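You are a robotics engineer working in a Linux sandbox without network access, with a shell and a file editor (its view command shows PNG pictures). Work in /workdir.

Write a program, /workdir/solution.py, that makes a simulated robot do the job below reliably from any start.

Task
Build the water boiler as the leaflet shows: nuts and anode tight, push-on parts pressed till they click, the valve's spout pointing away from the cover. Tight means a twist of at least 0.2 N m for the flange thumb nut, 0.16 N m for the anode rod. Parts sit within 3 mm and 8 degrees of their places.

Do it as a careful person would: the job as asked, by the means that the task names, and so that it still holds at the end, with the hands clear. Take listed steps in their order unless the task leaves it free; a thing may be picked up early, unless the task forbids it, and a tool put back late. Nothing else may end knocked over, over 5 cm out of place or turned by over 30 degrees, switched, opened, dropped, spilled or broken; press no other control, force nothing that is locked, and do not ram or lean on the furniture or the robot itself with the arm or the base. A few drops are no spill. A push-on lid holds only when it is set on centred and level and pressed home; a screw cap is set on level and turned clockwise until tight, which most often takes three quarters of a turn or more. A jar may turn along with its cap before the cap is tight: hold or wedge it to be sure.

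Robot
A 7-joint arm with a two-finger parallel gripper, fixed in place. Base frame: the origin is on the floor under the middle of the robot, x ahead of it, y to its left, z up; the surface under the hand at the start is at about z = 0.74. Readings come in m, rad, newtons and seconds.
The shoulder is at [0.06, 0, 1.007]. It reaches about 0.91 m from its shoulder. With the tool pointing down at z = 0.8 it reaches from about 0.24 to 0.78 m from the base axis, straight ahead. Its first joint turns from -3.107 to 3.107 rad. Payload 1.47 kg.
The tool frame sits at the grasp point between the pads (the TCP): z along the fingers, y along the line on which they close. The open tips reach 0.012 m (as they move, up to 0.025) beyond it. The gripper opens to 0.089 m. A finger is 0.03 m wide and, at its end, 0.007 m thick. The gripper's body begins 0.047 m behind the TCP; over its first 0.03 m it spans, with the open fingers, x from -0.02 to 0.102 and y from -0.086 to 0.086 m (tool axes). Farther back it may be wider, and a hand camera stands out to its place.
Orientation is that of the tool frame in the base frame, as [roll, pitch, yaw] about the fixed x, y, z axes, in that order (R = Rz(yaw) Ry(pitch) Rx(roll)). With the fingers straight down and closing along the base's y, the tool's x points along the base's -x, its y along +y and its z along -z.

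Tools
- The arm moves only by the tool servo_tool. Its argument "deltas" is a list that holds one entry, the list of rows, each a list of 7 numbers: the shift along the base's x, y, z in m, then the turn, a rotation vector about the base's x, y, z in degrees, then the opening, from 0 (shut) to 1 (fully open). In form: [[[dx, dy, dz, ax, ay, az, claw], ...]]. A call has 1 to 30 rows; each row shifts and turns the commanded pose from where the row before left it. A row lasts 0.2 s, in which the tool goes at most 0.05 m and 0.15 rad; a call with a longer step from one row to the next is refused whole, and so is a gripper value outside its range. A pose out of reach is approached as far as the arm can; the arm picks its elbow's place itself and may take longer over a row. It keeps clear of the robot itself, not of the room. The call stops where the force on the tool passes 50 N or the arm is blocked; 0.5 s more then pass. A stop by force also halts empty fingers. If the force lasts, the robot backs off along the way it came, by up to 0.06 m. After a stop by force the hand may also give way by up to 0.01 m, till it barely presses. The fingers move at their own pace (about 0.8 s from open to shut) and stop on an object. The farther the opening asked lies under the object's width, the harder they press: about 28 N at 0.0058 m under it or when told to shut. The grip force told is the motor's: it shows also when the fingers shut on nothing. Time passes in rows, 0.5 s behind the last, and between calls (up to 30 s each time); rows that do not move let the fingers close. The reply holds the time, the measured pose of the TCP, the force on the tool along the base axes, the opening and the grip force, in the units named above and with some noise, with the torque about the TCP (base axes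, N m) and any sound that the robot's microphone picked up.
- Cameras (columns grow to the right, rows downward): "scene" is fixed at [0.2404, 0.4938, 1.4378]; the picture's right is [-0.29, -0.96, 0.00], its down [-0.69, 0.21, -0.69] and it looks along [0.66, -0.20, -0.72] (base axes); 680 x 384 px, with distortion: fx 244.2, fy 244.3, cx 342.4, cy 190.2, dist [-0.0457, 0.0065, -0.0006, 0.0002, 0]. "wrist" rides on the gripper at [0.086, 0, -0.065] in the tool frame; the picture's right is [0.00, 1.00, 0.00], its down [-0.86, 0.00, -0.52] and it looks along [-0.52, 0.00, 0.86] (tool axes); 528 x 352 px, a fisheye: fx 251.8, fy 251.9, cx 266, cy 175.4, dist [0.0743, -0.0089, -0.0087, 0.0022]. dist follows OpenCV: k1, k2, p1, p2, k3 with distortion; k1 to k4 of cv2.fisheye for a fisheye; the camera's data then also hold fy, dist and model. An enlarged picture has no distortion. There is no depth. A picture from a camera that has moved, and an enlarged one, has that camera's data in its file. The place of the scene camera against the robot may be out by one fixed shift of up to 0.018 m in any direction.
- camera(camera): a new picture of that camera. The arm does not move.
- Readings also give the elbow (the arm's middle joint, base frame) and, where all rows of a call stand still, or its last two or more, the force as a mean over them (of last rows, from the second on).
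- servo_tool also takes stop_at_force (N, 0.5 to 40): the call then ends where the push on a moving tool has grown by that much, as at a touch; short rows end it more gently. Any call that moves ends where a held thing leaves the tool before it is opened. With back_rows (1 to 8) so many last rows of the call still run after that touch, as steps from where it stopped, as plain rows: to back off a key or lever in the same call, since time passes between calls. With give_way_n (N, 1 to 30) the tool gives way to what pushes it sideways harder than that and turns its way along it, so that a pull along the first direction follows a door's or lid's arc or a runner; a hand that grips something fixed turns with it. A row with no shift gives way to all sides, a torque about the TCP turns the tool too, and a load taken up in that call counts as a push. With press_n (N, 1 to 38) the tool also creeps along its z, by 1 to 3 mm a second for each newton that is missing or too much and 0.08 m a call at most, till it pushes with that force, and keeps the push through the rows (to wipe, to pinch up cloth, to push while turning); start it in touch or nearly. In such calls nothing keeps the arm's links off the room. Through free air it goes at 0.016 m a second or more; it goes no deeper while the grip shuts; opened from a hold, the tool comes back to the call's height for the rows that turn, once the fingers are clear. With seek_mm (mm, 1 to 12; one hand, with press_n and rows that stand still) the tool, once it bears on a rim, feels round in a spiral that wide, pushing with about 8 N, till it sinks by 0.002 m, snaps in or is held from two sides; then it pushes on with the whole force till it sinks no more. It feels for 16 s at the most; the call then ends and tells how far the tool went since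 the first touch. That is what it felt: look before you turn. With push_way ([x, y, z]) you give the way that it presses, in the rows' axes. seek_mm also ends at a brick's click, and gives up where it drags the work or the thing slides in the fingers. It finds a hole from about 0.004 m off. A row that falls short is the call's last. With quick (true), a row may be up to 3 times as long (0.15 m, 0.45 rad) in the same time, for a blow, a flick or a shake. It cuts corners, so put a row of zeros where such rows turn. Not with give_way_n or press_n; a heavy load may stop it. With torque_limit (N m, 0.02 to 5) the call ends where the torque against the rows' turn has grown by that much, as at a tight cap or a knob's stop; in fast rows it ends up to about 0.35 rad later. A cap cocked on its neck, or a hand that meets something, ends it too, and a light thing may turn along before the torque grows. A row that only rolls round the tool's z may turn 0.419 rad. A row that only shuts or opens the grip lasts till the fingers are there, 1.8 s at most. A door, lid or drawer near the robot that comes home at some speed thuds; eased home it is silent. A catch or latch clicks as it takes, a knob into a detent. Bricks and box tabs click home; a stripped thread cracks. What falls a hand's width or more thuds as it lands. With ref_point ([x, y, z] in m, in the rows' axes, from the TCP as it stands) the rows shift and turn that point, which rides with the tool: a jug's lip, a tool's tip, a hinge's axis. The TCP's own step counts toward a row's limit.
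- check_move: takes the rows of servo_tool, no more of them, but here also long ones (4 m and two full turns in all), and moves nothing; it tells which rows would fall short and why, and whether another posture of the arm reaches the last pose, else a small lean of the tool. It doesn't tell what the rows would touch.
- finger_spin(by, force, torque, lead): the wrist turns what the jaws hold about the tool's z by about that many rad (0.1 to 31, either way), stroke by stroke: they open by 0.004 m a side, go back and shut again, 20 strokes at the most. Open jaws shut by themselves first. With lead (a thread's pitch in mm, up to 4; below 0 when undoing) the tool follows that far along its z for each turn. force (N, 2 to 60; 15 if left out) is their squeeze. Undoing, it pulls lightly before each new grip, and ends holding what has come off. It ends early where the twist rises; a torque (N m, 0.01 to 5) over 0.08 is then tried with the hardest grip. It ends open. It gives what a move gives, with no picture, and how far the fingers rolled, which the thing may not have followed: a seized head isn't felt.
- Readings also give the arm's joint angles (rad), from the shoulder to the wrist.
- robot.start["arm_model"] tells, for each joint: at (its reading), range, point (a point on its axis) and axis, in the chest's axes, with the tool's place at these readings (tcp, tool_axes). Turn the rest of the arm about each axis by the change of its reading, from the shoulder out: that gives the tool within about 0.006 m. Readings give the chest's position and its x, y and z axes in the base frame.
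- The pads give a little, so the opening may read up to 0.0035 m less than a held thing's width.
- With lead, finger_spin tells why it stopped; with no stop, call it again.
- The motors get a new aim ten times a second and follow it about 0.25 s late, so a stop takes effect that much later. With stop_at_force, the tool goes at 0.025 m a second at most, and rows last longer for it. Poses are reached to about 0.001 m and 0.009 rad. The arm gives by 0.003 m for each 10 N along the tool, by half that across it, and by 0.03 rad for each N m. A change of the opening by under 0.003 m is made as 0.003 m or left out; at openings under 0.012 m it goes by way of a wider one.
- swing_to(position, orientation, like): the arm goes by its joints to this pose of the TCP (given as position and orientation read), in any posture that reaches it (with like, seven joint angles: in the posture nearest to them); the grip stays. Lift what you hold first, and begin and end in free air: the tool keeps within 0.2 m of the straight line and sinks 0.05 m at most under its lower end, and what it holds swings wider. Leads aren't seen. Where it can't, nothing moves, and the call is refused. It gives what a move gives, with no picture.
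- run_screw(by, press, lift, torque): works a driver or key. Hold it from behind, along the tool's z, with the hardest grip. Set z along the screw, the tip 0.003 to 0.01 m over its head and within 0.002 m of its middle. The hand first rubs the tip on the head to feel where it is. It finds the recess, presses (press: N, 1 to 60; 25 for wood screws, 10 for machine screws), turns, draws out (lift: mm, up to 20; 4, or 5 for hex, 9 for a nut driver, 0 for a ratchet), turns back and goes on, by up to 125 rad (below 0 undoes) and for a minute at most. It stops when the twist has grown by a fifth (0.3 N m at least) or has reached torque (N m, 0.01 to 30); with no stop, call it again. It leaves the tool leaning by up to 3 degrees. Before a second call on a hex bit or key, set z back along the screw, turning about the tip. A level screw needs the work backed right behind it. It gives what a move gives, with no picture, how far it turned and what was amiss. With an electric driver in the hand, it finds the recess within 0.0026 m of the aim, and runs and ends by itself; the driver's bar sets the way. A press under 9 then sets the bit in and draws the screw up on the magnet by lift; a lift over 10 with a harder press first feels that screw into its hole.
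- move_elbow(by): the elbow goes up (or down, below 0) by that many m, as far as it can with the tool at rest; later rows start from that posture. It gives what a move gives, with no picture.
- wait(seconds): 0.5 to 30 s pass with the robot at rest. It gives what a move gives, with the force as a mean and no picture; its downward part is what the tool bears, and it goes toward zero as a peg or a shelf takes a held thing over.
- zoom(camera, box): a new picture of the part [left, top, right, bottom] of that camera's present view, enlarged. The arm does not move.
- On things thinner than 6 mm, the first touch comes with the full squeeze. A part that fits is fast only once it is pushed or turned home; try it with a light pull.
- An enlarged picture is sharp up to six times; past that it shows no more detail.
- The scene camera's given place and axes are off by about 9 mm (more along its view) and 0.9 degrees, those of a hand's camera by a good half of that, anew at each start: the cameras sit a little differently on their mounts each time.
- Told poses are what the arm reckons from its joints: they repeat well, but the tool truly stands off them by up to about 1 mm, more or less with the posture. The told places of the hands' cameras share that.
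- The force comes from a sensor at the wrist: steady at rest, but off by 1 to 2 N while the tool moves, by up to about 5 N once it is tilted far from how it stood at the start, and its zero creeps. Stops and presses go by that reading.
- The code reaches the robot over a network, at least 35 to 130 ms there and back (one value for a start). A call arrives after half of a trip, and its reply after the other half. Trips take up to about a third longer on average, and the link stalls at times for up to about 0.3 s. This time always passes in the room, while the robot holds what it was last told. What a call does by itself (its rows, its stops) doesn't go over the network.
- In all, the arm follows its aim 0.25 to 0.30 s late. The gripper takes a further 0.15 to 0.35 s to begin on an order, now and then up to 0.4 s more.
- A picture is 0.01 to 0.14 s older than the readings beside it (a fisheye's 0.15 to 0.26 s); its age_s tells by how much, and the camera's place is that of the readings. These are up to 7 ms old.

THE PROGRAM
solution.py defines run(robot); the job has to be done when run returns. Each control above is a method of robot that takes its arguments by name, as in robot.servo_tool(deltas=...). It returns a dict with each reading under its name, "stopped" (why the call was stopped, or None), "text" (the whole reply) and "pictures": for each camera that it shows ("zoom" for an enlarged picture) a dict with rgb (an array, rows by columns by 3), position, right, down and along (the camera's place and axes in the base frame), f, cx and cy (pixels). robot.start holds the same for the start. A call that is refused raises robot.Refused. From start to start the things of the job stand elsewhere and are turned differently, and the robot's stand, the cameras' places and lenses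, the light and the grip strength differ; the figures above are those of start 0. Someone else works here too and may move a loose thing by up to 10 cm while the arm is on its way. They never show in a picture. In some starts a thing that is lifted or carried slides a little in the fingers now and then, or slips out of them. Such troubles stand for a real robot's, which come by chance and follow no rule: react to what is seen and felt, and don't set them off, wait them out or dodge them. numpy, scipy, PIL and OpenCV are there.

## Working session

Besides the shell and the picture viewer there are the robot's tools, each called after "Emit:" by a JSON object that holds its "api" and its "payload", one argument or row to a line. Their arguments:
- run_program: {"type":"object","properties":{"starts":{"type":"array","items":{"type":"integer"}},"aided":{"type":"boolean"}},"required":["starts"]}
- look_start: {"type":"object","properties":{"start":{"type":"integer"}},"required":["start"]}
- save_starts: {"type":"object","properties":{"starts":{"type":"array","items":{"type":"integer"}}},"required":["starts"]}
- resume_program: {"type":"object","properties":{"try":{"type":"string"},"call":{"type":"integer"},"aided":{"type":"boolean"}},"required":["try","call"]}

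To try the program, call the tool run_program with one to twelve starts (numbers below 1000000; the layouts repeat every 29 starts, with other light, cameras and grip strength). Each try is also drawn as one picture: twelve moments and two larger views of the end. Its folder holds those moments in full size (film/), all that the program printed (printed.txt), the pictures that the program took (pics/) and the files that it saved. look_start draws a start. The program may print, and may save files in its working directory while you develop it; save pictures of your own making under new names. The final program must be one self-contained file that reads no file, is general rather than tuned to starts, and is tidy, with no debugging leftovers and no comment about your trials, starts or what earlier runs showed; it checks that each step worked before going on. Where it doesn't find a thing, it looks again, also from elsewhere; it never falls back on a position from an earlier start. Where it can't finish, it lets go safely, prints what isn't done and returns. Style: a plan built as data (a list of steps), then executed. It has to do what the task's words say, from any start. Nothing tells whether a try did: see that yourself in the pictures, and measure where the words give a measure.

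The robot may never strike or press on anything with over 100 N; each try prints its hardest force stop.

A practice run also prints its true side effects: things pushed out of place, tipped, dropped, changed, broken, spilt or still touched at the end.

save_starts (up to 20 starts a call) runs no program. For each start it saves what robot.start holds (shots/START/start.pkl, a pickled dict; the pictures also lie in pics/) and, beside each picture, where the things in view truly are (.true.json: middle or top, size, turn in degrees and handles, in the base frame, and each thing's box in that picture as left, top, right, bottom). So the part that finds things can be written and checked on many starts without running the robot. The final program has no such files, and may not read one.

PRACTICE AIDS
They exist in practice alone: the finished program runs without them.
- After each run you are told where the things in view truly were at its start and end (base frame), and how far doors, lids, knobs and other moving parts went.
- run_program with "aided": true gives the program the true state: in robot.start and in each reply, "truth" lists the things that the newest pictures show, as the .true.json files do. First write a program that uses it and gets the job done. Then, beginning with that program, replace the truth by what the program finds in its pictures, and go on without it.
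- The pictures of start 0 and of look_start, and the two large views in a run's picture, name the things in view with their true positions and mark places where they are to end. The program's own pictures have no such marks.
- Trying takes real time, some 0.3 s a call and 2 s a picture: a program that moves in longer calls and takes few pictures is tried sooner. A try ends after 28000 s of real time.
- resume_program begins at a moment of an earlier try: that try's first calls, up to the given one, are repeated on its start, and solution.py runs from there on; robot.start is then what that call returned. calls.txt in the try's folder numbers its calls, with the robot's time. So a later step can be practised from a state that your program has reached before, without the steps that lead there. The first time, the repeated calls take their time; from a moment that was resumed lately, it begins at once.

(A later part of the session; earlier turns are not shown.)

```bash
cd /workdir && cat src/80_build.py
```

```text
# ---------------------------------------------------------------- taking and setting down

SQUEEZE, GASKET_SQUEEZE = 0.008, 0.015
SQUEEZED_GASKET = Shape(tube("black", 21.65, 28.9, 0, 12, np.diag([1, 0.775, 1, 1]), (0.6, 1.9)))
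EASY = 7   # the cost above which a part is rather moved first than taken as it lies


class Handler(Pilot):
    """Takes things, watches how they sit in the fingers, and moves them about on the table."""

    def take(self, thing, grasp):
        arm, scene = self.arm, self.scene
        thing.misses.append(thing.pose @ inverse(grasp.grip))
        arm.opening = grasp.opening
        self.travel(shift(z=APPROACH) @ thing.pose @ inverse(grasp.grip))
        arm.weigh()
        picture = arm.look(ball(thing.middle, 1.1 * thing.shape.reach + 0.008))
        if picture.sees(thing.skin[::7], scene.solids(thing)).mean() > 0.4:
            seen, trust = measure([picture], thing, thing.pose, scene.solids(thing), 4)
            if trust < 0.35:
                thing.trust = 0.0
                raise Trouble(f"the {thing.kind} is no longer where it was")
            pads = apply(inverse(grasp.grip), 0.018 * UP)
            slide = (apply(seen, pads) - apply(thing.pose, pads)) * [1, 1, 0]
            thing.pose = shift(*slide) @ turn_about(apply(thing.pose, pads), turn_between(thing.pose, seen) * UP) @ thing.pose
        tool = thing.pose @ inverse(grasp.grip)
        self.glide(shift(z=0.045) @ tool, rest=0)
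        if not arm.move(tool, step=0.005, stop_at_force=7) and arm.pose[2, 3] - tool[2, 3] > 2 * MM:
            raise Trouble(f"the fingers met something on the way to the {thing.kind}")
        arm.fingers(grasp.width - (GASKET_SQUEEZE if thing.kind == "gasket" else SQUEEZE))
        arm.rows([STILL])
        if arm.reply["finger_force"] < 0.8 or (thing.kind != "gasket" and abs(arm.width + MM - grasp.width) > 3.5 * MM):
            arm.fingers(max(grasp.opening, arm.width + RELEASE_GAP))
            raise Trouble(f"the fingers did not close on the {thing.kind} as they should")
        self.held, self.grip, self.span = thing, inverse(arm.pose) @ thing.pose, grasp.width
        self.grip[1, 3] = grasp.grip[1, 3]
        if not arm.move(shift(z=0.01) @ arm.aim, step=0.005, rest=0, stop_at_force=10):
            self.check_hold()
            if "force" in (arm.stopped or ""):
                self.release()
                raise Trouble(f"the {thing.kind} is stuck")
        thing.misses.pop()

    def held_solid(self):
        """The held part's shape and its pose in the tool frame."""
        if self.held.kind == "gasket" and self.span > 0.03:
            return SQUEEZED_GASKET, self.grip @ turn(z=heading(self.grip[1, :3]) - np.pi / 2)
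        return self.held.shape, self.grip

    def look_at_held(self, *also):
        """Sees how the part sits in the fingers, as it may have slid or swung; the picture holds other points too."""
        arm, (shape, grip) = self.arm, self.held_solid()
        arm.weigh()
        self.check_hold()
        picture = arm.look(np.vstack([apply(arm.pose @ grip, ball(shape.middle, shape.reach + 0.008)), *also]))
        axes, others = turn(z=heading(picture.tool[:3, 1]) - np.pi / 2), self.scene.solids(self.held)
        pads = UP * apply(inverse(grip), 0.018 * UP)
        tries = [(0, (2, 1, 2.5, 0.5, 3 if self.held.kind in PEGS else 0.3, 3)), (0, (4, 1, 7, 0.5, 9, 5))]
        tries += [(swing, (4, 1, 5, 0.5, 9, 3)) for swing in (-20, 20, -40, 40, -60, -80)]
        best, expected = -1.0, picture.tool @ grip
        for swing, play in tries:
            guess = picture.tool @ turn_about(apply(grip, pads), (0, swing * DEG, 0)) @ grip
            fit, share = fit_shape([picture], shape, guess, play, axes, others, pads)
            if share > (max(best + 0.25, 0.6) if swing else best + 0.12):
                best, seen = share, fit
            if best > 0.7:
                break
        if shape.reach < 0.035:   # one picture tells distance poorly, so small parts are taken to slide downward only
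            ray, ahead = apply(seen, pads) - picture.eye, axes[:3, 0]
            seen = shift(*ray * ((apply(expected, pads) - apply(seen, pads)) @ ahead) / max(ray @ ahead, 0.03)) @ seen
        self.grip = inverse(picture.tool) @ seen @ inverse(grip) @ self.grip
        return picture

    def release(self):
        arm, thing = self.arm, self.held
        arm.relax()
        thing.pose, self.held = arm.pose @ self.grip, None
        arm.fingers(self.span + RELEASE_GAP)

    def lower(self, depth, force=5):
        """Goes down by up to depth, till something is touched."""
        self.arm.move(shift(z=-depth) @ self.arm.aim, step=0.005, rest=0, free=False, stop_at_force=force)
        self.check_hold()

    def set_down(self, target):
        thing = self.held
        self.travel(shift(z=0.025) @ target @ inverse(self.grip))
        self.look_at_held()
        self.glide(shift(z=0.01) @ target @ inverse(self.grip), rest=0)
        self.lower(min(0.02, apply(self.arm.pose, hand_at(self.span).tips)[:, 2].min() - TABLE_Z - MM), 4)
        self.release()
        thing.pose = shift(z=TABLE_Z - apply(target, thing.shape.skin)[:, 2].min()) @ target
        self.rise(0.05)

    def resting_places(self, thing):
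        """Lists of poses on the table to which a thing might be moved, the most useful first."""
        spots, spins = self.scene.free_spots(thing), np.arange(0, 360, 30) * DEG
        if thing.kind not in PEGS:
            for drop, spot in itertools.product((0, 0.008, 0.016), spots[:4]):
                yield [standing_at(*spot, TABLE_Z + drop, yaw) for yaw in spins]
            if tilt(thing.pose) < 20 * DEG:
                return
        lying = lying_frame(thing.pose).T @ pose_of(rotation=thing.pose[:3, :3]) if abs(thing.pose[2, 2]) < 0.7 else turn(y=np.pi / 2)
        lying = shift(*-apply(lying, thing.shape.middle)[:2], -apply(lying, thing.shape.skin)[:, 2].min()) @ lying
        judge = GraspPlanner(self.arm, self.scene.relief(thing), thing, [])
        head = thing.shape.solids[HANDLES.get(thing.kind, [0])[-1]]
        from_head = inverse(shift(*apply(lying, head.high * UP) + 0.03 * UP) @ hand_down(np.pi, 50 * DEG)) @ lying
        poses = [[standing_at(*spot, yaw=yaw) @ lying for yaw in spins] for spot in spots]
        costs = np.array([[judge.cost_at(pose, from_head, 0.05) + 0.1 * k for pose in row] for k, row in enumerate(poses)])
        for row in sorted(range(len(spots)), key=lambda row: costs[row].min()):
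            yield [poses[row][k] for k in np.argsort(costs[row]) if costs[row, k] <= costs[row].min() + 0.7]

    def restage(self, thing):
        """Moves a thing to a free spot where it is easier to take; returns False if it cannot be taken."""
        relief = self.scene.relief(thing)
        if GraspPlanner(self.arm, relief, thing, [thing.pose], (-60, 60)).best():
            for targets in self.resting_places(thing):
                grasp = GraspPlanner(self.arm, relief, thing, targets).best()
                if grasp:
                    self.take(thing, grasp)
                    self.set_down(grasp.target)
                    return True
        return False

    def put_aside(self):
        """Sets the held part down on the table in any way that its grip allows."""
        thing, relief = self.held, self.scene.relief(self.held)
        for targets in [*self.resting_places(thing), [thing.pose]]:
            raised = [shift(z=0.003) @ target for target in targets]
            cost, target = GraspPlanner(self.arm, relief, thing, raised).best_target(self.grip, self.span)
            if np.isfinite(cost):
                return self.set_down(shift(z=-0.003) @ target)
        raise Trouble(f"no place was found for the {thing.kind}")

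    def recover(self):
        """Gets the hand clear and empty after a trouble."""
        for _ in range(3):
            try:
                self.arm.move(shift(z=0.04) @ self.arm.aim, step=0.01, stop_at_force=15)
                self.check_hold()
                return self.held and self.put_aside()
            except Trouble as trouble:
                print(f"While getting clear: {trouble}.")
        if self.held:
            self.arm.move(shift(z=-0.3) @ self.arm.aim, step=0.01, free=False, stop_at_force=5)
            self.release()
            self.arm.move(shift(z=0.06) @ self.arm.aim)


# ---------------------------------------------------------------- building

ATTEMPTS = 8
HARDEST_PRESS = 41


class Builder(Handler):
    """Carries out the steps of the plan."""

    def planner(self, step, thing):
        targets = [self.scene.tank.pose @ step.pose(step.loose, 2 * np.pi * k / step.turns) for k in range(step.turns)]
        slant = (-50 if step.part in PEGS else -20, 20)
        return GraspPlanner(self.arm, self.scene.relief(thing), thing, targets, slant, (step.entry + HOVER - step.loose) * MM)

    def fetch(self, step, thing):
        """Takes the part in a way that it can be put in its place; returns its pose there."""
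        scene, moved_away, restaged = self.scene, [thing], 0
        while True:
            self.locate(thing)
            if thing.kind in EITHER_WAY_UP and thing.pose[:3, 2] @ (UP - level(self.polar(thing.middle)[1]) / 2) < 0:
                thing.pose = thing.pose @ turn_about(thing.shape.middle, (np.pi, 0, 0))
            grasp = self.planner(step, thing).best()
            if (grasp.cost > EASY and not restaged if grasp else restaged < 4) and self.restage(thing):
                restaged += 1
            elif grasp:
                self.take(thing, grasp)
                return grasp.target
            else:
                gaps = {t: t.shape.distance(t.pose, thing.skin).min() - (t.skin[:, 2].max() - TABLE_Z) / 2
                        for t in scene.things if t.trust and t.kind in PARTS and t not in moved_away}
                moved_away.append(next((t for t in sorted(gaps, key=gaps.get) if gaps[t] < 0.035 and self.restage(t)), None))
                if not moved_away[-1]:
                    raise Trouble(f"no way was found to take the {step.part}")

    def clear_round_tank(self, step):
        """Moves the parts that the hand could no longer get at once this step is done."""
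        scene, tank = self.scene, self.scene.tank
        coming = SHAPES[step.part], tank.pose @ step.pose(step.home)
        for thing in scene.things:
            if thing.trust and thing.kind in PARTS - {step.part} and norm(thing.middle[:2] - coming[1][:2, 3]) < 0.2:
                relief = Relief(scene.ground, [coming, *scene.solids(thing, lost=True)])
                if not GraspPlanner(self.arm, relief, thing, [thing.pose], (-30, 30)).best():
                    self.locate(thing)
                    self.restage(thing)

    def look_at_tank(self, step, others):
        """The tank's pose as seen from where the hand is; the scene follows if it has been pushed a little."""
        tank, mouth = self.scene.tank, step.pose(step.entry)[:3, 3]
        picture = self.arm.look(ball(apply(tank.pose, mouth * [1, 1, 0] + 0.11 * UP), 0.11))
        fits = [fit_shape([picture], tank.shape, tank.pose, play, None, others, mouth)
                for play in ((2, 2, 1, 0.1, 0.1, 0.3), (9, 9, 1, 0.1, 0.1, 3))]
        pose, share = fits[fits[1][1] > fits[0][1] + 0.05]
        if share < 0.4:
            tank.trust = 0.0
            raise Trouble("the tank is no longer where it was")
        if norm(apply(pose, tank.shape.skin) - tank.skin).max() > 3.5 * MM:
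            tank.pose = standing_at(*pose[:2, 3], tank.pose[2, 3], heading(pose[:3, 0]))
        return pose

    def sight(self, step):
        """Measures the held part and what takes it in one picture; returns the tank's pose to go by."""
        tank = self.scene.tank
        picture = self.look_at_held(ball((tank.pose @ step.pose(step.entry - 10))[:3, 3], 0.04))
        shape, grip = self.held_solid()
        others = [(shape, picture.tool @ grip)]
        pose = self.look_at_tank(step, others)
        socket = [s for s in tank.shape.solids if norm(s.place[:2, 3] / MM - step.place) < 1]
        others.append((Shape(*[s for s in tank.shape.solids if s not in socket]), pose))
        return fit_shape([picture], Shape(*socket), pose, (0.8, 0.8, 0, 0, 0, 0), picture.camera, others)[0]

    def insert(self, step, target):
        """Lowers the held part into its place, feeling for the way where it catches."""
        arm, tank = self.arm, self.scene.tank.pose

        def tool(height):
            return tank @ step.pose(height, yaw) @ inverse(self.grip)

        def foot():
            return (inverse(tank) @ arm.pose @ self.grip)[2, 3] / MM

        yaw = self.turn_on_tank(step, target)
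        for _ in range(4):
            self.travel(tool(step.entry + HOVER))
            before, tank = self.grip, self.sight(step)
            if norm(turn_between(before, self.grip)) > 7 * DEG:
                cost, target = self.planner(step, self.held).best_target(self.grip, self.span)
                if not np.isfinite(cost):
                    raise Trouble(f"the {step.part} has swung in the fingers")
                yaw = self.turn_on_tank(step, target)
                continue
            self.glide(tool(step.entry + 12), tool(step.entry + 4), step=0.01)
            seeks = 0
            while seeks < 3:
                before = foot()
                self.lower((before - step.home + 4) * MM)
                if step.has_entered(foot()) or before - 1.5 < foot() < step.captive:
                    return step.has_entered(foot())
                if foot() > before - 1.5:
                    arm.rows([STILL] * 10, press_n=8, seek_mm=3, push_way=[0, 0, -1])
                    self.check_hold()
                    seeks += 1 if foot() < before - 2 else 2
                arm.relax()
            self.rise((step.entry + HOVER - foot()) * MM)
        raise Trouble(f"the {step.part} did not go into its place")

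    def turn_on_tank(self, step, pose):
        """The allowed turn of a part about its axis that is nearest to its pose."""
        pitch = 2 * np.pi / step.turns
        return pitch * round(heading((inverse(self.scene.tank.pose) @ pose)[:3, 0]) / pitch)

    def has_clicked(self):
        return "snap" in self.arm.heard or "click" in self.arm.heard

    def press(self):
        """Presses straight down, harder and harder, till the part clicks or slides in the fingers."""
        arm, start, aside = self.arm, self.arm.pose[2, 3], np.zeros(2)
        for _ in range(20):
            if self.has_clicked() or arm.push[2] > HARDEST_PRESS or start - arm.pose[2, 3] > (4 if self.held else 12) * MM:
                break
            yielding = (arm.push * GIVE)[:2]
            arm.nudge(np.r_[yielding, -np.clip((HARDEST_PRESS - arm.push[2]) / 5, 1.3, 2.5) * MM])
            aside = np.zeros(2) if arm.stopped else aside + yielding
        arm.nudge(np.r_[-aside, max(arm.push[2], 0) * GIVE[2]])
        arm.relax()

    def come_over(self, thing, height, opening):
        """Brings the tool over a part in its place; returns its pose with the tips that high over the part's foot."""
        arm, relief = self.arm, self.scene.relief(thing)
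        tips, outward = apply(thing.pose, height * UP), self.polar(thing.middle)[1]
        tools = [shift(*tips) @ hand_down(outward + yaw * DEG) @ shift(z=-tip_depth(opening)) for yaw in range(-150, 151, 15)]
        tools.sort(key=lambda tool: min(relief.crowding(tool, opening), 9) + 0.3 * norm(turn_between(arm.pose, tool)))
        tool = next((tool for tool in tools if arm.kinematics.solve(shift(z=0.04) @ tool) is not None), None)
        if tool is None:
            raise Trouble(f"the {thing.kind} is out of reach")
        arm.fingers(opening)
        self.travel(shift(z=0.04) @ tool)
        arm.weigh()
        return tool

    def inspect(self, step, thing, height):
        """Looks at a part in its place, where it should be at this height; returns how high it is seen to be."""
        tank, yaw = self.scene.tank, self.turn_on_tank(step, thing.pose)
        seat = self.look_at_tank(step, [(thing.shape, thing.pose)])
        picture, others = self.arm.look(ball(thing.middle, thing.shape.reach + 0.025)), [(tank.shape, seat)]
        axes = turn(z=heading(thing.middle - picture.eye))
        pose, share = fit_shape([picture], thing.shape, seat @ step.pose(height, yaw), (0.02, 1, 5, 2, 2, 4), axes, others)
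        thing.pose = seat @ step.pose(height, yaw)
        return (inverse(seat) @ pose)[2, 3] / MM, tilt(pose), share, colour_match([picture], thing.shape, pose, others)

    def screw(self, step, thing):
        arm, head = self.arm, thing.shape.solids[HANDLES.get(thing.kind, [0])[0]]
        tool = self.come_over(thing, head.high - 0.009, 2 * head.radius + 0.012)
        arm.move(tool, step=0.005, stop_at_force=7)
        for _ in range(6):
            arm.call("finger_spin", by=31, lead=step.pitch, torque=step.torque)
            arm.lose_aim()
            arm.opening = arm.width
            if arm.width < 2 * head.radius:
                raise Trouble(f"the {step.part} is not on its thread")
            if "rose to the torque" in (arm.stopped or ""):
                return
        raise Trouble(f"the {step.part} did not get tight")

    def press_home(self, step, thing):
        height, opening = PRESS_SPOTS.get(thing.kind, (2 * thing.shape.middle[2], 0.0))
        self.come_over(thing, height, opening)
        self.lower(0.05)
        self.press()
        if not self.has_clicked():
            raise Trouble(f"the {step.part} did not click")

    def is_on_place(self, step, thing):
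        """Looks whether a part that was last seen near its place sits there; one that is caught there can be taken again."""
        tank = self.scene.tank
        if thing.pose is None or norm((inverse(tank.pose) @ thing.pose)[:2, 3] / MM - step.place) > 20:
            return False
        yaw, thing.trust = self.turn_on_tank(step, thing.pose), 0.0
        thing.pose = tank.pose @ step.pose(step.entry, yaw)
        self.come_over(thing, 2 * thing.shape.middle[2], FULL_OPENING)
        seat = self.look_at_tank(step, [(thing.shape, thing.pose)])
        picture = self.arm.look(ball((seat @ step.pose(step.entry))[:3, 3], thing.shape.reach + 0.035))
        others, axes = [(tank.shape, seat)], turn(z=heading(thing.middle - picture.eye))
        for height in np.linspace(step.home, step.entry, 6):
            pose, share = fit_shape([picture], thing.shape, seat @ step.pose(height, yaw), (0.1, 2, 5, 5, 5, 6), axes, others)
            trust = share * np.sqrt(min(1, colour_match([picture], thing.shape, pose, others) / 0.6))
            if trust > max(FAIR, thing.trust):
                thing.pose, thing.trust = pose, trust
        return bool(thing.trust) and step.has_entered((inverse(seat) @ thing.pose)[2, 3] / MM) and tilt(thing.pose) < 8 * DEG

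    def attempt(self, step, thing):
        arm, scene = self.arm, self.scene
        if not scene.tank.trust:
            self.locate(scene.tank)
        if not self.is_on_place(step, thing):
            if step.part == "cover":
                self.clear_round_tank(step)
            target = self.fetch(step, thing)
            arm.heard = ""
            entered = self.insert(step, target)
            if entered and step.fastening == "click" and tilt(arm.pose) > 155 * DEG:
                self.press()
            self.release()
            self.rise(0.04)
            if not entered and not self.is_on_place(step, thing):
                raise Trouble(f"the {step.part} is caught on its way")
        if step.fastening == "screw":
            self.screw(step, thing)
            self.rise(0.045)
        elif step.fastening == "click" and not self.has_clicked():
            self.press_home(step, thing)
            self.rise(0.03)
        arm.fingers(max(arm.opening, 0.05))
        self.inspect(step, thing, step.home)
        scene.things.remove(thing)
        scene.tank.shape = scene.tank.shape.joined(thing.shape, step.pose(step.home, self.turn_on_tank(step, thing.pose)))

    def persist(self, name, action):
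        """Repeats an action till it goes through without trouble; returns whether it did."""
        for count in range(ATTEMPTS):
            try:
                action(count)
                return True
            except Trouble as trouble:
                print(f"{name}: {trouble}.")
                self.recover()
        return False

    def build(self, step):
        thing = max(self.scene.of_kind(step.part), key=lambda t: t.trust)
        return self.persist(step.part, lambda _: self.attempt(step, thing))

    def withdraw(self):
        self.arm.move(shift(z=0.05) @ self.arm.aim, stop_at_force=15)


def run(robot):
    builder, steps = Builder(robot), list(PLAN)
    if builder.persist("survey", lambda count: builder.survey(count * 7 * DEG)):
        while steps and builder.build(steps[0]):
            print(f"The {steps.pop(0).part} is in place.")
    builder.withdraw()
    print("Not done: " + ", ".join(step.part for step in steps) if steps else "The boiler is built.")
```

```bash
cd /workdir && cat mk.sh tr.sh lg.sh ed.py; cat ex/hook.py ex/devrun.py ex/r2.py; cat dev.py ov.py; ls; ls runs keep | head -80
```

```text
#!/bin/bash
cd /workdir; cat src/*.py ex/devrun.py "$@" > solution.py && python3 -m py_compile solution.py
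#!/bin/bash
for d in $(ls -d runs/$1_start* | sort -V); do echo "${d#*start}: $(grep -E '^(Not done|The boiler is)' $d/log.txt | cut -c1-50)"; grep -E "^TROUBLE|CRASH|REFUSED|thud|crack|passed 50|over 50|blocked|left the tool" $d/log.txt | sed -e "s/ t [0-9.]* p \[[^]]*\]//" -e "s/ tq \[[^]]*\]//" -e "s/'g', //g" -e "s/'//g" -e "s/build, persist, //; s/persist, //; s/<lambda>, //; s/; the commanded.*//; s/servo_tool//" | cut -c1-170 | awk '{k=$0; sub(/\[[0-9]+\]/,"",k); if(k==p){c++} else {if(c)print "     x" c+1; c=0; print "  " $0}; p=k} END{if(c)print "     x" c+1}' | head -${2:-12}; done
#!/bin/bash
# lg.sh RUN START [from-regex] [to-regex]
sed -e "s/ t [0-9.]* p \[[^]]*\]//" -e "s/ tq \[[^]]*\]//" -e "s/: the force on the tool changed by as much.*/ touch/" -e "s/; the commanded pos.*//" -e "s/np.float64//g" -e "s/, 'push_way': \[0, 0, -1\]//" -e "s/servo_tool/sv/" -e "s/  */ /g" -e "s/the tool went since the first touch/went/" runs/$1_start$2/log.txt | sed -n "/${3:-.}/,/${4:-XXXX}/p" | cut -c1-230
def sub(p,*pairs):
    s=open(p).read()
    for a,b in pairs:
        assert s.count(a)==1,(p,a,s.count(a)); s=s.replace(a,b)
    open(p,'w').write(s)
def swap(p,start,end,new):
    s=open(p).read(); i=s.index(start); j=s.index(end,i+1) if end else len(s); open(p,'w').write(s[:i]+new+s[j:])

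# ======== dev hooks
import traceback, sys
REC=[]; TRACE=[]; G={}
def _wrap(cls,name,pre=None,post=None):
    f=getattr(cls,name)
    def g(self,*a,**k):
        if pre: pre(self,*a,**k)
        r=f(self,*a,**k)
        if post: post(self,r,*a,**k)
        return r
    setattr(cls,name,g)
def _n(): return G['R'].n
def _kind(shape): return next((k for k,s in SHAPES.items() if s is shape),'tank' if shape.reach>.15 else 'gasket')
def _lean(a): return round(np.arctan2(a[2,0],-a[2,2])/DEG)
_wrap(Arm,'enlarge',post=lambda s,p,b:setattr(p,'n',_n()))
_fit=fit_shape
def fit_shape(pictures,shape,pose,play,axes=None,others=(),pivot=None):
    out,share=_fit(pictures,shape,pose,play,axes,others,pivot)
    who=[f.name for f in traceback.extract_stack()[-4:-1]]
    if not {'search','offers','refresh','fit_mount','calibrate'}&set(who):
        p=pictures[0]; w=who[-1] if who[-1]!='measure' else who[-2]
        o=Outline(p,shape,out,1,others,count=1500)
        REC.append(dict(n=p.n,who=w,kind=_kind(shape),pose=pose,out=out,share=share,play=play,width=p.width,tool=p.tool,px=np.float32(o.pixels),border=o.border))
        c=shape.middle if pivot is None else pivot
        print(f'   fit[{p.n}] {w} {_kind(shape)} d',((apply(out,c)-apply(pose,c))/MM).round(1),(turn_between(pose,out)/DEG).round(1),round(share,2))
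    return out,share
def _truth(kind,near):
    l=[t for t in G['R'].truth if TRUE.get(t['name'])==kind]
    if l:
        t=min(l,key=lambda t:norm(np.array(t['centre'])-near)); return f"truth d{((np.array(t['centre'])-near)/MM).round()} tilt {t['tilt']} yaw {t['yaw']} z {[round(z/MM-740) for z in t['foot_top_z']]}"
    return ''
TRUE={'boiler tank':'tank','flange gasket':'gasket','heating element':'element','insulating bush':'bush','flange thumb nut':'nut','anode cap':'anode cap','terminal cover':'cover','thermostat knob':'knob','red pipe collar':'red collar','blue pipe collar':'blue collar','pipe end cap':'pipe cap','rod thermostat':'thermostat','anode rod':'anode','safety valve':'valve','pilot lens':'lamp'}
def _take(s,t,g):
    a=t.pose@inverse(g.grip); b=g.target@inverse(g.grip)
    print(f' take[{_n()}] {t.kind} at',t.middle.round(3),'tilt',round(tilt(t.pose)/DEG),'lean',_lean(a),_lean(b),'roll',round(a[2,1],2),'cost',round(g.cost,1),'w',round(g.width/MM,1),round(g.opening/MM,1),'grip',(g.grip[:3,3]/MM).round(1),_truth(t.kind,t.middle))
_wrap(Handler,'take',_take,lambda s,r,t,g:print('   held w',s.arm.width,s.arm.reply['finger_force'],'f',s.arm.force,'q',s.arm.joints.round(2)))
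_wrap(Handler,'release',lambda s:print(f'   release[{_n()}] foot',((inverse(s.scene.tank.pose)@s.arm.pose@s.grip)[:3,3]/MM).round(1),'tilt',round(tilt(s.arm.pose@s.grip)/DEG,1),'f',s.arm.force,_truth(s.held.kind,apply(s.arm.pose@s.grip,s.held.shape.middle))))
def _note(s,reply):
    B=G.get('B'); TRACE.append((_n(),reply['time'],s.pose,s.joints,s.force,s.width,reply['finger_force']))
    if B and B.held and (reply['stopped'] or 'heard' in reply['text']): print('      foot',((inverse(B.scene.tank.pose)@s.pose@B.grip)[:3,3]/MM).round(1))
_wrap(Arm,'note',post=lambda s,r,reply:_note(s,reply))
def _dump():
    B=G['B']; pickle.dump(dict(rec=REC,trace=TRACE,mount=B.arm.mount,told=B.arm.told_mount,tint=B.arm.tint,things=[(t.kind,t.pose,t.trust) for t in B.scene.things]),open('rec.pkl','wb'))

_wrap(Builder,'inspect',post=lambda s,r,step,t,h:print(f'   INSPECT {step.part} dz {r[0]-h:.1f} tilt {r[1]/DEG:.1f} share {r[2]:.2f} colour {r[3]:.2f}',_truth(t.kind,t.middle)))
_wrap(Builder,'is_on_place',post=lambda s,r,step,t:r and print('   IS ON PLACE',t.trust))
_wrap(Arm,'nudge',post=lambda s,r,w:print('      nudge',(w/MM).round(1),'->',s.push.round(1),'z',round(s.pose[2,3]/MM,1)))
def _step(s,step): print(f'=== {step.part} [{_n()}] t',s.arm.reply['time'],'cpu',round(time.process_time()-G['t0'])); _dump()
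_wrap(Builder,'build',_step)
_wrap(Builder,'survey',post=lambda s,r,*a:print('survey',' '.join(f'{t.kind}:{t.trust:.2f}' for t in s.scene.things)))
_wrap(Builder,'__init__',post=lambda s,r,robot:G.update(B=s))
_wrap(Trouble,'__init__',lambda s,m:print(f'TROUBLE[{_n()}]',m,[f.name for f in traceback.extract_stack()[-7:-2]]))
_run=run
def run(robot):
    cv2.setNumThreads(1); G['R']=Spy(robot); G['t0']=time.process_time()
    try: _run(G['R'])
    except Exception: print('CRASH',traceback.format_exc()); _print(traceback.format_exc()[-300:])
    _dump()


# ======== dev helpers
import pickle, time, os
_log=open('log.txt','w',buffering=1); _print=print
def print(*a,**k): _print(*a,**k,file=_log)
class Spy:
    "wraps the robot, counts calls, logs"
    def __init__(s, robot, n=0, start=None):
        s.r=robot; s.n=n; s.start=start or robot.start; s.Refused=robot.Refused; s.truth=robot.start.get('truth',[]); s.verbose=False
    def __getattr__(s,name):
        def f(**k):
            try: r=getattr(s.r,name)(**k)
            except s.Refused as e:
                print(f'  [{s.n}] {name} REFUSED {e}'); raise
            s.n+=1
            if 'truth' in r: s.truth=r['truth']
            known=('time','position','orientation','force','wrist_torque','gripper_width','finger_force','joint angles','elbow','joints allow','chest','mean force')
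            extra=[l for l in r['text'].split('\n') if not l.startswith(known)]
            if name not in('zoom','camera','check_move') and (s.verbose or extra or r['stopped']):
                print(f'  [{s.n}] {name}',{a:b for a,b in k.items() if a not in('deltas','like','position','orientation')},'t',r['time'],'p',r['position'],'f',r['force'],'tq',r['wrist_torque'],'w',r['gripper_width'],r['finger_force'],'|',' / '.join(extra),'' if not r['stopped'] or any(r['stopped'] in l for l in extra) else r['stopped'])
            return r
        return f
np.set_printoptions(precision=4,suppress=True,linewidth=200)
PLAN[:]=PLAN[-4:]
import os
os.environ['OPENBLAS_NUM_THREADS']='1'; os.environ['OMP_NUM_THREADS']='1'
import sys,glob,json,pickle,os,time
_src=''.join(open(f).read() for f in sorted(glob.glob('/workdir/src/*.py')))
open('/workdir/_all.py','w').write(_src)
sys.path.insert(0,'/workdir')
from _all import *
from mont import mont,pic
np.set_printoptions(precision=4,suppress=True,linewidth=170)
def raw(f):
    d=json.load(open(f.replace('.png','.json'))); d['rgb']=cv2.imread(f)[...,::-1].copy(); return d
def zooms(run): return sorted(glob.glob(f'/workdir/runs/{run}*/pics/*_zoom.png'),key=lambda f:int(os.path.basename(f).split('_')[0]))
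TOLD=None
def told_of(run):
    d=json.load(open(glob.glob(f'/workdir/runs/{run}*/pics/000_wrist.json')[0])); return d
NOM=pose_of((.0871,.0001,-.0648),Rotation.from_matrix(np.array([[0,1,0],[-.856,0,-.517],[-.517,0,.856]]).T).as_matrix())
def load(f,mount=NOM,w=.0887): return Picture(raw(f),NOM,mount,w)
def draw(p,items,scale=1,others=()):
    im=cv2.resize(p.rgb[...,::-1].astype('u1'),None,fx=scale,fy=scale,interpolation=cv2.INTER_CUBIC)
    for sh,po in items:
        o=Outline(p,sh,po,1,others,count=3000)
        for u,b in zip(o.pixels,o.border): cv2.circle(im,tuple(int(v) for v in ((u+.5)*scale-.5)*16),8,(0,255,0) if b else (255,0,255),-1,cv2.LINE_AA,4)
    return im
def fit_dims(make,dims,fixed,obs,poses,posefree,mount,fitmount,spreads=(5,4,3,2,1.5,1.2,1,1),sig=1.5,told=NOM):
    """obs: list of (picture, pose index); posefree: 6 plays in mm/deg (base axes)"""
    names=[k for k in dims if k not in fixed]; dims=dict(dims); d0=dict(dims); poses=list(poses); nd=len(names); n=nd+6*len(poses)+6
    play=np.r_[[sig]*nd,np.tile(np.array(posefree)*np.repeat([MM,DEG],3),len(poses)),np.repeat([10*MM,1*DEG],3)*fitmount]
    for spread in spreads:
        sh=make(**dims); alt=[make(**{**dims,k:dims[k]+1e-4}) for k in names]; H=np.eye(n); g=np.zeros(n); g[:nd]=[(d0[k]-dims[k])/sig for k in names]; ss=[]
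        for p,i in obs:
            p.remount(mount); o=Outline(p,sh,poses[i],int(2*spread+2),count=1500)
            if len(o.points)<5: continue
            gap=max(3*p.pixel_size(apply(poses[i],sh.middle)),sh.reach/60); E=sh.edges(poses[i],p.eye,gap); J=np.zeros((len(o.points),n))
            for j,a in enumerate(alt):
                E2=a.edges(poses[i],p.eye,gap)
                if E2.shape==E.shape: J[:,j]=((E2[o.index,:3]-E[o.index,:3])*o.slope).sum(1)/1e-4
            J[:,nd+6*i:nd+6*i+6]=o.motion(pose_of(poses[i][:3,3])); J[:,-6:]=-o.motion(p.camera); J*=play
            off,st=o.nearest(spread); w=o.weight*st/(1+(off/spread)**2)**2; H+=J.T@(J*w[:,None]); g+=J.T@(off*w); ss.append(np.sqrt((w*off**2).sum()/w.sum()))
        s=np.linalg.solve(H,g)*play
        for j,k in enumerate(names): dims[k]+=s[j]
        for i in range(len(poses)): poses[i]=moved(poses[i],pose_of(poses[i][:3,3]),s[nd+6*i:nd+6*i+6])
        mount=mount@shift(*s[-6:-3])@turn(*s[-3:])
    for p,i in obs: p.remount(mount)
    print({k:round(float(v),2) for k,v in dims.items()},'rms',np.round(ss,2))
    return dims,poses,mount
def survey_data(s):
    D=pickle.load(open(f'/workdir/data/{s}.pkl','rb'))
    for k in('tiles','cal'):
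        for d in D[k]: d['rgb']=cv2.imdecode(d['rgb'],1)
    return D

def lying(foot,axis,x=None):
    z=unit(axis); x=unit(np.cross(UP,z)) if x is None else unit(x-z*(z@x)); return pose_of(foot,np.c_[x,np.cross(z,x),z])
NAMES={'boiler tank':'tank','flange gasket':'gasket','heating element':'element','insulating bush':'bush','flange thumb nut':'nut','anode cap':'anode cap','terminal cover':'cover','thermostat knob':'knob','red pipe collar':'red collar','blue pipe collar':'blue collar','pipe end cap':'pipe cap','rod thermostat':'thermostat','anode rod':'anode','safety valve':'valve'}
def colour_samples(P,things,out,n=60):
    rng=np.random.default_rng(0)
    for p in P:
        vis=[(k,po) for k,po in things if p.holds(p.project(apply(po,SHAPES[k].skin))).any()]
        for k,po in vis:
            u=p.project(apply(po,SHAPES[k].skin)); lo,hi=np.clip(u.min(0)-14,3,524),np.clip(u.max(0)+14,3,524); px=rng.uniform(lo,hi,(400,2)); labs=[]
            for d in((0,0),(1.7,0),(-1.7,0),(0,1.7),(0,-1.7)):
                rays=p.rays(px+d); far=np.full(len(px),9.); lab=np.full(len(px),'table',object)
                for k2,p2 in vis+[('hand',p.tool)]:
                    sh=SHAPES.get(k2) or hand_at(p.width).shape; t,wi=sh.cast(p2,p.eye,rays); m=t<far; far[m]=t[m]; lab[m]=np.array([k2+'/'+x.colour for x in sh.solids],object)[wi[m]]
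                labs.append(lab)
            ok=np.all([l==labs[0] for l in labs],0); v=sample(p.tones,px[None])[0]
            for l in set(labs[0][ok]):
                if l.startswith(k+'/') or (l=='table' and k not in('element','stand','leaflet','anode')): out.setdefault(l,[]).append(v[ok&(labs[0]==l)][:n])
def fit_tone(v):
    w=np.ones(len(v))
    for _ in range(15):
        m=np.average(v,0,w); d=v-m; C=(d*w[:,None]).T@d/len(v); m2=(d@np.linalg.inv(C)*d).sum(1); w=(6+3)/(6+m2)
    L=np.linalg.cholesky(C+np.diag([.1,.015,.012])**2)
    return tuple(round(float(x),2) for x in np.r_[m,L[np.tril_indices(3)]])
def tiles(s):
    M,T=pickle.load(open('/workdir/data/cal.pkl','rb'))[s]; D=survey_data(s); P=[Picture(d,D['told'],M,.0887) for d in D['tiles']]; t=table_tint(P)
    for p in P: p.tint=t
    return D,P,T
def rgbmosaic(P,z=.74,cell=.002):
    X,Y=np.meshgrid(np.arange(1.2,-.3,-cell),np.arange(1.1,-.8,-cell),indexing='ij'); G=np.stack([X,Y,0*X+z],-1); im=np.zeros((*X.shape,3),'u1'); best=np.full(X.shape,1e9)
    for p in P:
        u=p.project(G); d=norm(u-[264,240]); m=p.holds(u)&(d<best); im[m]=sample(p.rgb,u)[m][:,::-1]; best[m]=d[m]
    return im,lambda q:np.int32(np.stack([(1.1-q[...,1])/cell,(1.2-q[...,0])/cell],-1))
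ALL=[0,7,10,21,1,4,8,13,18,19,22,23,24,25,27,28]

def recs(run,s):
    d=f'/workdir/runs/{run}_start{s}'; D=pickle.load(open(d+'/rec.pkl','rb'))
    def picture(r): return Picture(raw(pic(d,r['n'])),D['told'],D['mount'],r['width'],D['tint'])
    return D,picture
# ov.py cols scale RUN:START:n[,n..] ...  (n suffixed r = raw, f = first fit only)
import sys,pickle,glob,cv2,numpy as np,os
from mont import mont,pic
if os.path.exists('v/a.png'): os.remove('v/a.png')
ims=[]; sc=float(sys.argv[2])
for a in sys.argv[3:]:
    run,s,ns=a.split(':'); d=f'runs/{run}_start{s}'; R=pickle.load(open(d+'/rec.pkl','rb'))['rec']
    for n in ns.split(','):
        k=int(n.rstrip('rf')); im=cv2.imread(pic(d,k)); im=cv2.resize(im,None,fx=sc,fy=sc,interpolation=cv2.INTER_AREA if sc<1 else cv2.INTER_CUBIC)
        rs=[r for r in R if r['n']==k]; best={}
        for r in rs:
            if r['kind'] not in best or (r['share']>best[r['kind']]['share']+.05 and 'f' not in n): best[r['kind']]=r
        if 'r' not in n:
            for r in best.values():
                for u,b in zip(r['px'][::2],r['border'][::2]): cv2.circle(im,tuple(int(v) for v in ((u+.5)*sc-.5)*16),8,(0,255,0) if b else (255,0,255),-1,cv2.LINE_AA,4)
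        cv2.putText(im,f'{s}:{n}',(3,14),0,.5,(0,0,255),1); ims.append(im)
mont(ims,'v/a.png',int(sys.argv[1]))
__pycache__
_all.py
data
dev.py
ed.py
ex
keep
lg.sh
m.sh
mk.sh
mont.py
mount0.pkl
ov.py
pics
runs
shots
solution.py
src
st.py
start0
stats.py
tr.sh
v
keep:
017_start0
017_start10
017_start13
017_start18
017_start24
017_start7
018_start1
018_start2
018_start3
018_start4
018_start5
018_start6
019_start11
019_start12
019_start14
019_start15
019_start16
019_start17
019_start19
019_start20
019_start27
019_start4
019_start8
019_start9

runs:
002_start1
004_start0
005_start0
006_start0
007_start0
008_start0
009_start0
010_start0
010_start10
010_start21
010_start7
011_start0
012_start0
013_start0
014_start0
015_start1
015_start13
015_start18
015_start19
015_start22
015_start23
015_start24
015_start25
015_start27
015_start28
015_start4
015_start8
016_start0
016_start13
016_start8
017_start0
017_start10
017_start13
017_start18
017_start24
017_start7
018_start1
018_start2
018_start3
018_start4
018_start5
018_start6
019_start11
019_start12
019_start14
019_start15
019_start16
019_start17
019_start19
019_start20
019_start27
019_start4
019_start8
```

```bash
cd /workdir && ./tr.sh 019 14 | grep -v "stops so far" | cut -c1-190; df -h . | tail -1; du -sh keep runs
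```

```text
4: Not done: nut, anode, thermostat, anode cap, cover
  TROUBLE[380] no way was found to take the nut [attempt, fetch]
     x8
8: The boiler is built.
9: The boiler is built.
    [505]  {} f [0.3, 0.3, 0.0] w 0.0283 0.0 | stopped in row 5: the held thing left the tool
  TROUBLE[505] the thermostat is not in the fingers [attempt, insert, travel, glide, check_hold]
    [618]  {} f [0.2, 0.2, 0.3] w 0.04 0.2 | stopped in row 1: the held thing left the tool
  TROUBLE[618] the cover is not in the fingers [attempt, insert, travel, glide, check_hold]
    [781]  {} f [0.4, -0.1, 0.0] w 0.0283 0.1 | heard: thud / stopped in row 19: the held thing left the tool
  TROUBLE[781] the red collar is not in the fingers [attempt, insert, travel, glide, check_hold]
    [907]  {} f [0.2, 0.5, 0.1] w 0.0221 0.4 | stopped in row 10: the held thing left the tool
  TROUBLE[907] the valve is not in the fingers [attempt, insert, travel, glide, check_hold]
11: Not done: valve
  TROUBLE[121] the gasket is not in the fingers [attempt, insert, travel, glide, check_hold]
  TROUBLE[191] the bush is not in the fingers [attempt, insert, travel, glide, check_hold]
    [193]  {} f [0.2, 0.1, 0.2] w 0.0887 0.1 | heard: thud 
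    [547]  {} f [0.3, -0.7, -0.4] w 0.0265 0.0 | stopped in row 15: the held thing left the tool
  TROUBLE[547] the thermostat is not in the fingers [attempt, insert, travel, glide, check_hold]
  TROUBLE[880] no free way was found [attempt, fetch, locate, view_from_above, travel]
     x8
12: The boiler is built.
14: Not done: knob, blue collar, red collar, pipe cap,
  TROUBLE[680] the knob is not in the fingers [attempt, insert, travel, glide, check_hold]
    [682]  {} f [0.2, 0.4, -0.8] w 0.0888 0.0 | heard: thud 
  TROUBLE[752] the knob did not go into its place [attempt, insert]
     x7
15: The boiler is built.
16: The boiler is built.
    [107] swing_to REFUSED it found no way there; nothing moved
  TROUBLE[148] the element is stuck [attempt, fetch, take]
  TROUBLE[192] the bush is not in the fingers [attempt, insert, travel, glide, check_hold]
  TROUBLE[263] the bush is not in the fingers [attempt, insert, travel, glide, check_hold]
17: The boiler is built.
  TROUBLE[389] the fingers did not close on the nut as they should [attempt, fetch, take]
19: The boiler is built.
    [722]  {} f [-0.9, 0.7, -0.7] w 0.0284 0.1 | stopped in row 11: the held thing left the tool
  TROUBLE[722] the red collar is not in the fingers [attempt, insert, travel, glide, check_hold]
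    [740]  {} f [-0.3, 0.3, -0.1] w 0.0281 0.1 | stopped in row 5: the held thing left the tool
  TROUBLE[740] the red collar is not in the fingers [attempt, insert, travel, glide, check_hold]
20: Not done: valve
  TROUBLE[911] the valve did not click [attempt, press_home]
  TROUBLE[929] the arm did not get where it was going (stopped in row 12: the force on the tool passed its limit at 51 N (the readings are from after the stop)
  TROUBLE[949] the valve is no longer where it was [attempt, fetch, take]
  TROUBLE[975] no way was found to take the valve [attempt, fetch]
     x5
27: The boiler is built.
  TROUBLE[203] the bush is not in the fingers [attempt, insert, travel, glide, check_hold]
/dev/vda        252G  4.3G   77G   6% /
1.2G	keep
333M	runs
```

```bash
cd /workdir && ./lg.sh 019 9 "=== valve" | grep -v "stops so far" | cut -c1-200 | head -70
```

```text
=== valve [840] t 2041.4 cpu 132
 take[846] valve at [-0.084 0.653 0.751] tilt 89 lean 5 5 roll -0.0 cost 1.2 w 30.0 46.0 grip [-17. 0. 21.8] 
 fit[850] take valve d [ 0.4 -1. 1.8] [-6. 1.5 -0.1] 0.74
 held w 0.03 27.5 f [ 0.6 0.1 -1.1] q [ 1.62 0.85 0.19 1.35 -0.09 0.9 -0.88]
 fit[861] look_at_held valve d [0.4 0. 3.1] [ 0.3 0.6 -0.3] 0.69
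 fit[861] look_at_held valve d [ 0.6 -0. 3. ] [ 0.4 3.5 -0.5] 0.73
 fit[861] look_at_held valve d [0.6 0. 3. ] [ 0.6 -16.6 -0.6] 0.74
 fit[861] look_at_held valve d [0.7 0. 3. ] [ 0.5 23.4 -0.4] 0.74
 fit[861] look_at_held valve d [0.5 0.6 2.8] [ 0.3 -13.3 0.7] 0.29
 fit[861] look_at_held valve d [ 3.8 0.2 -3.4] [ 0.1 -6. -0.8] 0.25
 fit[861] look_at_held valve d [2.3 1.3 2.3] [ 0. -9.4 1.1] 0.28
 fit[861] look_at_held valve d [-0.1 -1.5 2.6] [0.5 4. 2. ] 0.31
 [863] sv {'stop_at_force': 4} f [0.3, 0.0, 0.2] w 0.03 27.2 | stopped in row 4 touch
 foot [-401.6 -170.6 15.4]
 release[863] foot [-401.6 -170.6 15.4] tilt 88.9 f [0.3 0. 0.2] 
 take[871] valve at [0.041 0.578 0.753] tilt 90 lean -40 50 roll -0.17 cost 4.7 w 30.0 46.0 grip [-20.1 0. 44.7] 
 fit[875] take valve d [-0.2 -0.6 -0.2] [-5.2 -0.5 0.3] 0.78
 held w 0.03 27.2 f [ 0.5 0.2 -1.3] q [1.34 0.63 0.02 1.81 0.92 0.96 0.64]
 fit[886] look_at_held valve d [ 0.2 -0.1 -0.8] [0.3 0.5 3.9] 0.86
 [888] sv {'stop_at_force': 4} f [0.8, 0.1, 0.7] w 0.03 27.7 | stopped in row 5 touch
 foot [-388.9 -144.6 -0.6]
 release[888] foot [-388.9 -144.6 -0.6] tilt 0.1 f [0.8 0.1 0.7] 
 take[896] valve at [0.04 0.573 0.768] tilt 0 lean 0 0 roll 0.0 cost 0.7 w 30.0 46.0 grip [ 0. 0. 46.3] 
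 fit[900] take valve d [ 1.4 -0.6 0.3] [ 0. 0. 11.3] 0.81
 held w 0.0295 27.3 f [ 0.3 0.1 -1.4] q [ 1.54 0.58 0.08 1.76 -0.06 0.8 -0.13]
 [907] sv {} f [0.2, 0.5, 0.1] w 0.0221 0.4 | stopped in row 10: the held thing left the tool
 foot [-185.7 -165.7 44.6]
TROUBLE[907] the valve is not in the fingers ['attempt', 'insert', 'travel', 'glide', 'check_hold']
valve: the valve is not in the fingers.
 take[913] valve at [0.088 0.468 0.752] tilt 89 lean -30 59 roll -0.17 cost 4.4 w 30.0 46.0 grip [-22.1 0. 36.9] 
 fit[917] take valve d [-0.2 -0.2 0.6] [-1.7 -0.8 -0.9] 0.83
 held w 0.0295 27.5 f [ 0.4 0.1 -1.2] q [ 1.51 0.39 0.24 2.14 -0.87 0.89 -1.15]
 fit[927] look_at_held valve d [1.1 0.6 0.3] [ 0.7 -0.1 0.6] 0.89
 [929] sv {'stop_at_force': 4} f [0.6, 0.6, 0.3] w 0.0295 26.9 | stopped in row 5 touch
 foot [-288.9 -147.4 -0. ]
 release[929] foot [-288.9 -147.4 -0. ] tilt 0.3 f [0.6 0.6 0.3] 
 take[938] valve at [0.1 0.493 0.768] tilt 0 lean 0 0 roll 0.0 cost 0.7 w 30.0 46.0 grip [ 0. -0. 46.3] 
 fit[942] take valve d [-1.3 -0.9 0.3] [ 0. 0. -8.4] 0.79
 held w 0.0295 27.4 f [ 0.4 0. -1.3] q [ 1.47 0.36 0.02 2.12 -0.01 0.67 0.04]
 fit[951] look_at_held valve d [ 0. -0.1 0.4] [ 0. -0.2 -0.1] 0.83
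 fit[952] look_at_tank tank d [ 0.1 -0.4 0.1] [0. 0. 0.1] 0.9
 fit[952] look_at_tank tank d [ 0.1 -0.4 0.1] [0. 0. 0.1] 0.91
 fit[951] sight gasket d [ 0. 0.5 -0.2] [0. 0. 0.] 0.88
 [954] sv {'stop_at_force': 5} f [0.3, 0.1, -0.7] w 0.0295 27.2 | stopped in row 4 touch
 foot [122.1 -49.4 131.3]
 [955] sv {'stop_at_force': 5} f [0.2, -0.1, -1.2] w 0.0295 26.9 | stopped in row 3 touch
 foot [122. -50.2 130.3]
 [956] sv {'press_n': 8, 'seek_mm': 3} f [0.9, 0.4, -0.2] w 0.0295 27.2 | went: [0.0, -0.0004, -0.0064] / stopped in row 10: it sank and bears again, or is held from two sides
 foot [122.5 -50.2 119.4]
 [957] sv {'stop_at_force': 5} f [0.9, 0.1, -1.5] w 0.0295 27.2 | stopped in row 2 touch
 foot [122.8 -50.3 118.9]
 nudge [ 0.1 -0. -2.5] -> [-0.5 -0.7 4. ] z 904.7
 nudge [-0.1 -0.1 -2.5] -> [-2.8 -2.3 10.1] z 904.6
 nudge [-0.6 -0.5 -2.5] -> [-3.1 -1.7 13. ] z 904.5
 nudge [-0.6 -0.3 -2.5] -> [-3.7 -3.5 17.7] z 903.9
 nudge [-0.7 -0.7 -2.5] -> [-4.5 -3.2 20.8] z 903.4
 [963] sv {} f [-0.7, -0.9, 15.4] w 0.0295 27.4 | heard: snap 
 foot [122.7 -50.3 113.6]
 nudge [-0.9 -0.6 -2.5] -> [-0.9 -1.2 16.5] z 899.4
 nudge [2.8 2.3 7.4] -> [-1.5 -1.9 5.6] z 899.4
 nudge [-0.3 -0.4 2.5] -> [ 0.6 0. -1.4] z 899.4
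 release[965] foot [122.7 -50.4 113.6] tilt 0.4 f [ 0.8 0.3 -2.5] 
 fit[969] look_at_tank tank d [ 0.1 -0.6 0.2] [0. 0. 0.1] 0.91
 fit[969] look_at_tank tank d [ 0.1 -0.7 0.2] [0. 0. 0.1] 0.91
 fit[970] inspect valve d [0. 0. 0.1] [-0.4 0.1 -1.4] 0.9
 INSPECT valve dz 0.0 tilt 0.4 share 0.90 colour 0.86 
The valve is in place.
The boiler is built.
```

```bash
cd /workdir && python3 ov.py 4 0.7 019:9:942r,951r,970r,900r 019:9:942,951,970,900 && echo ok
```

```text
ok
```

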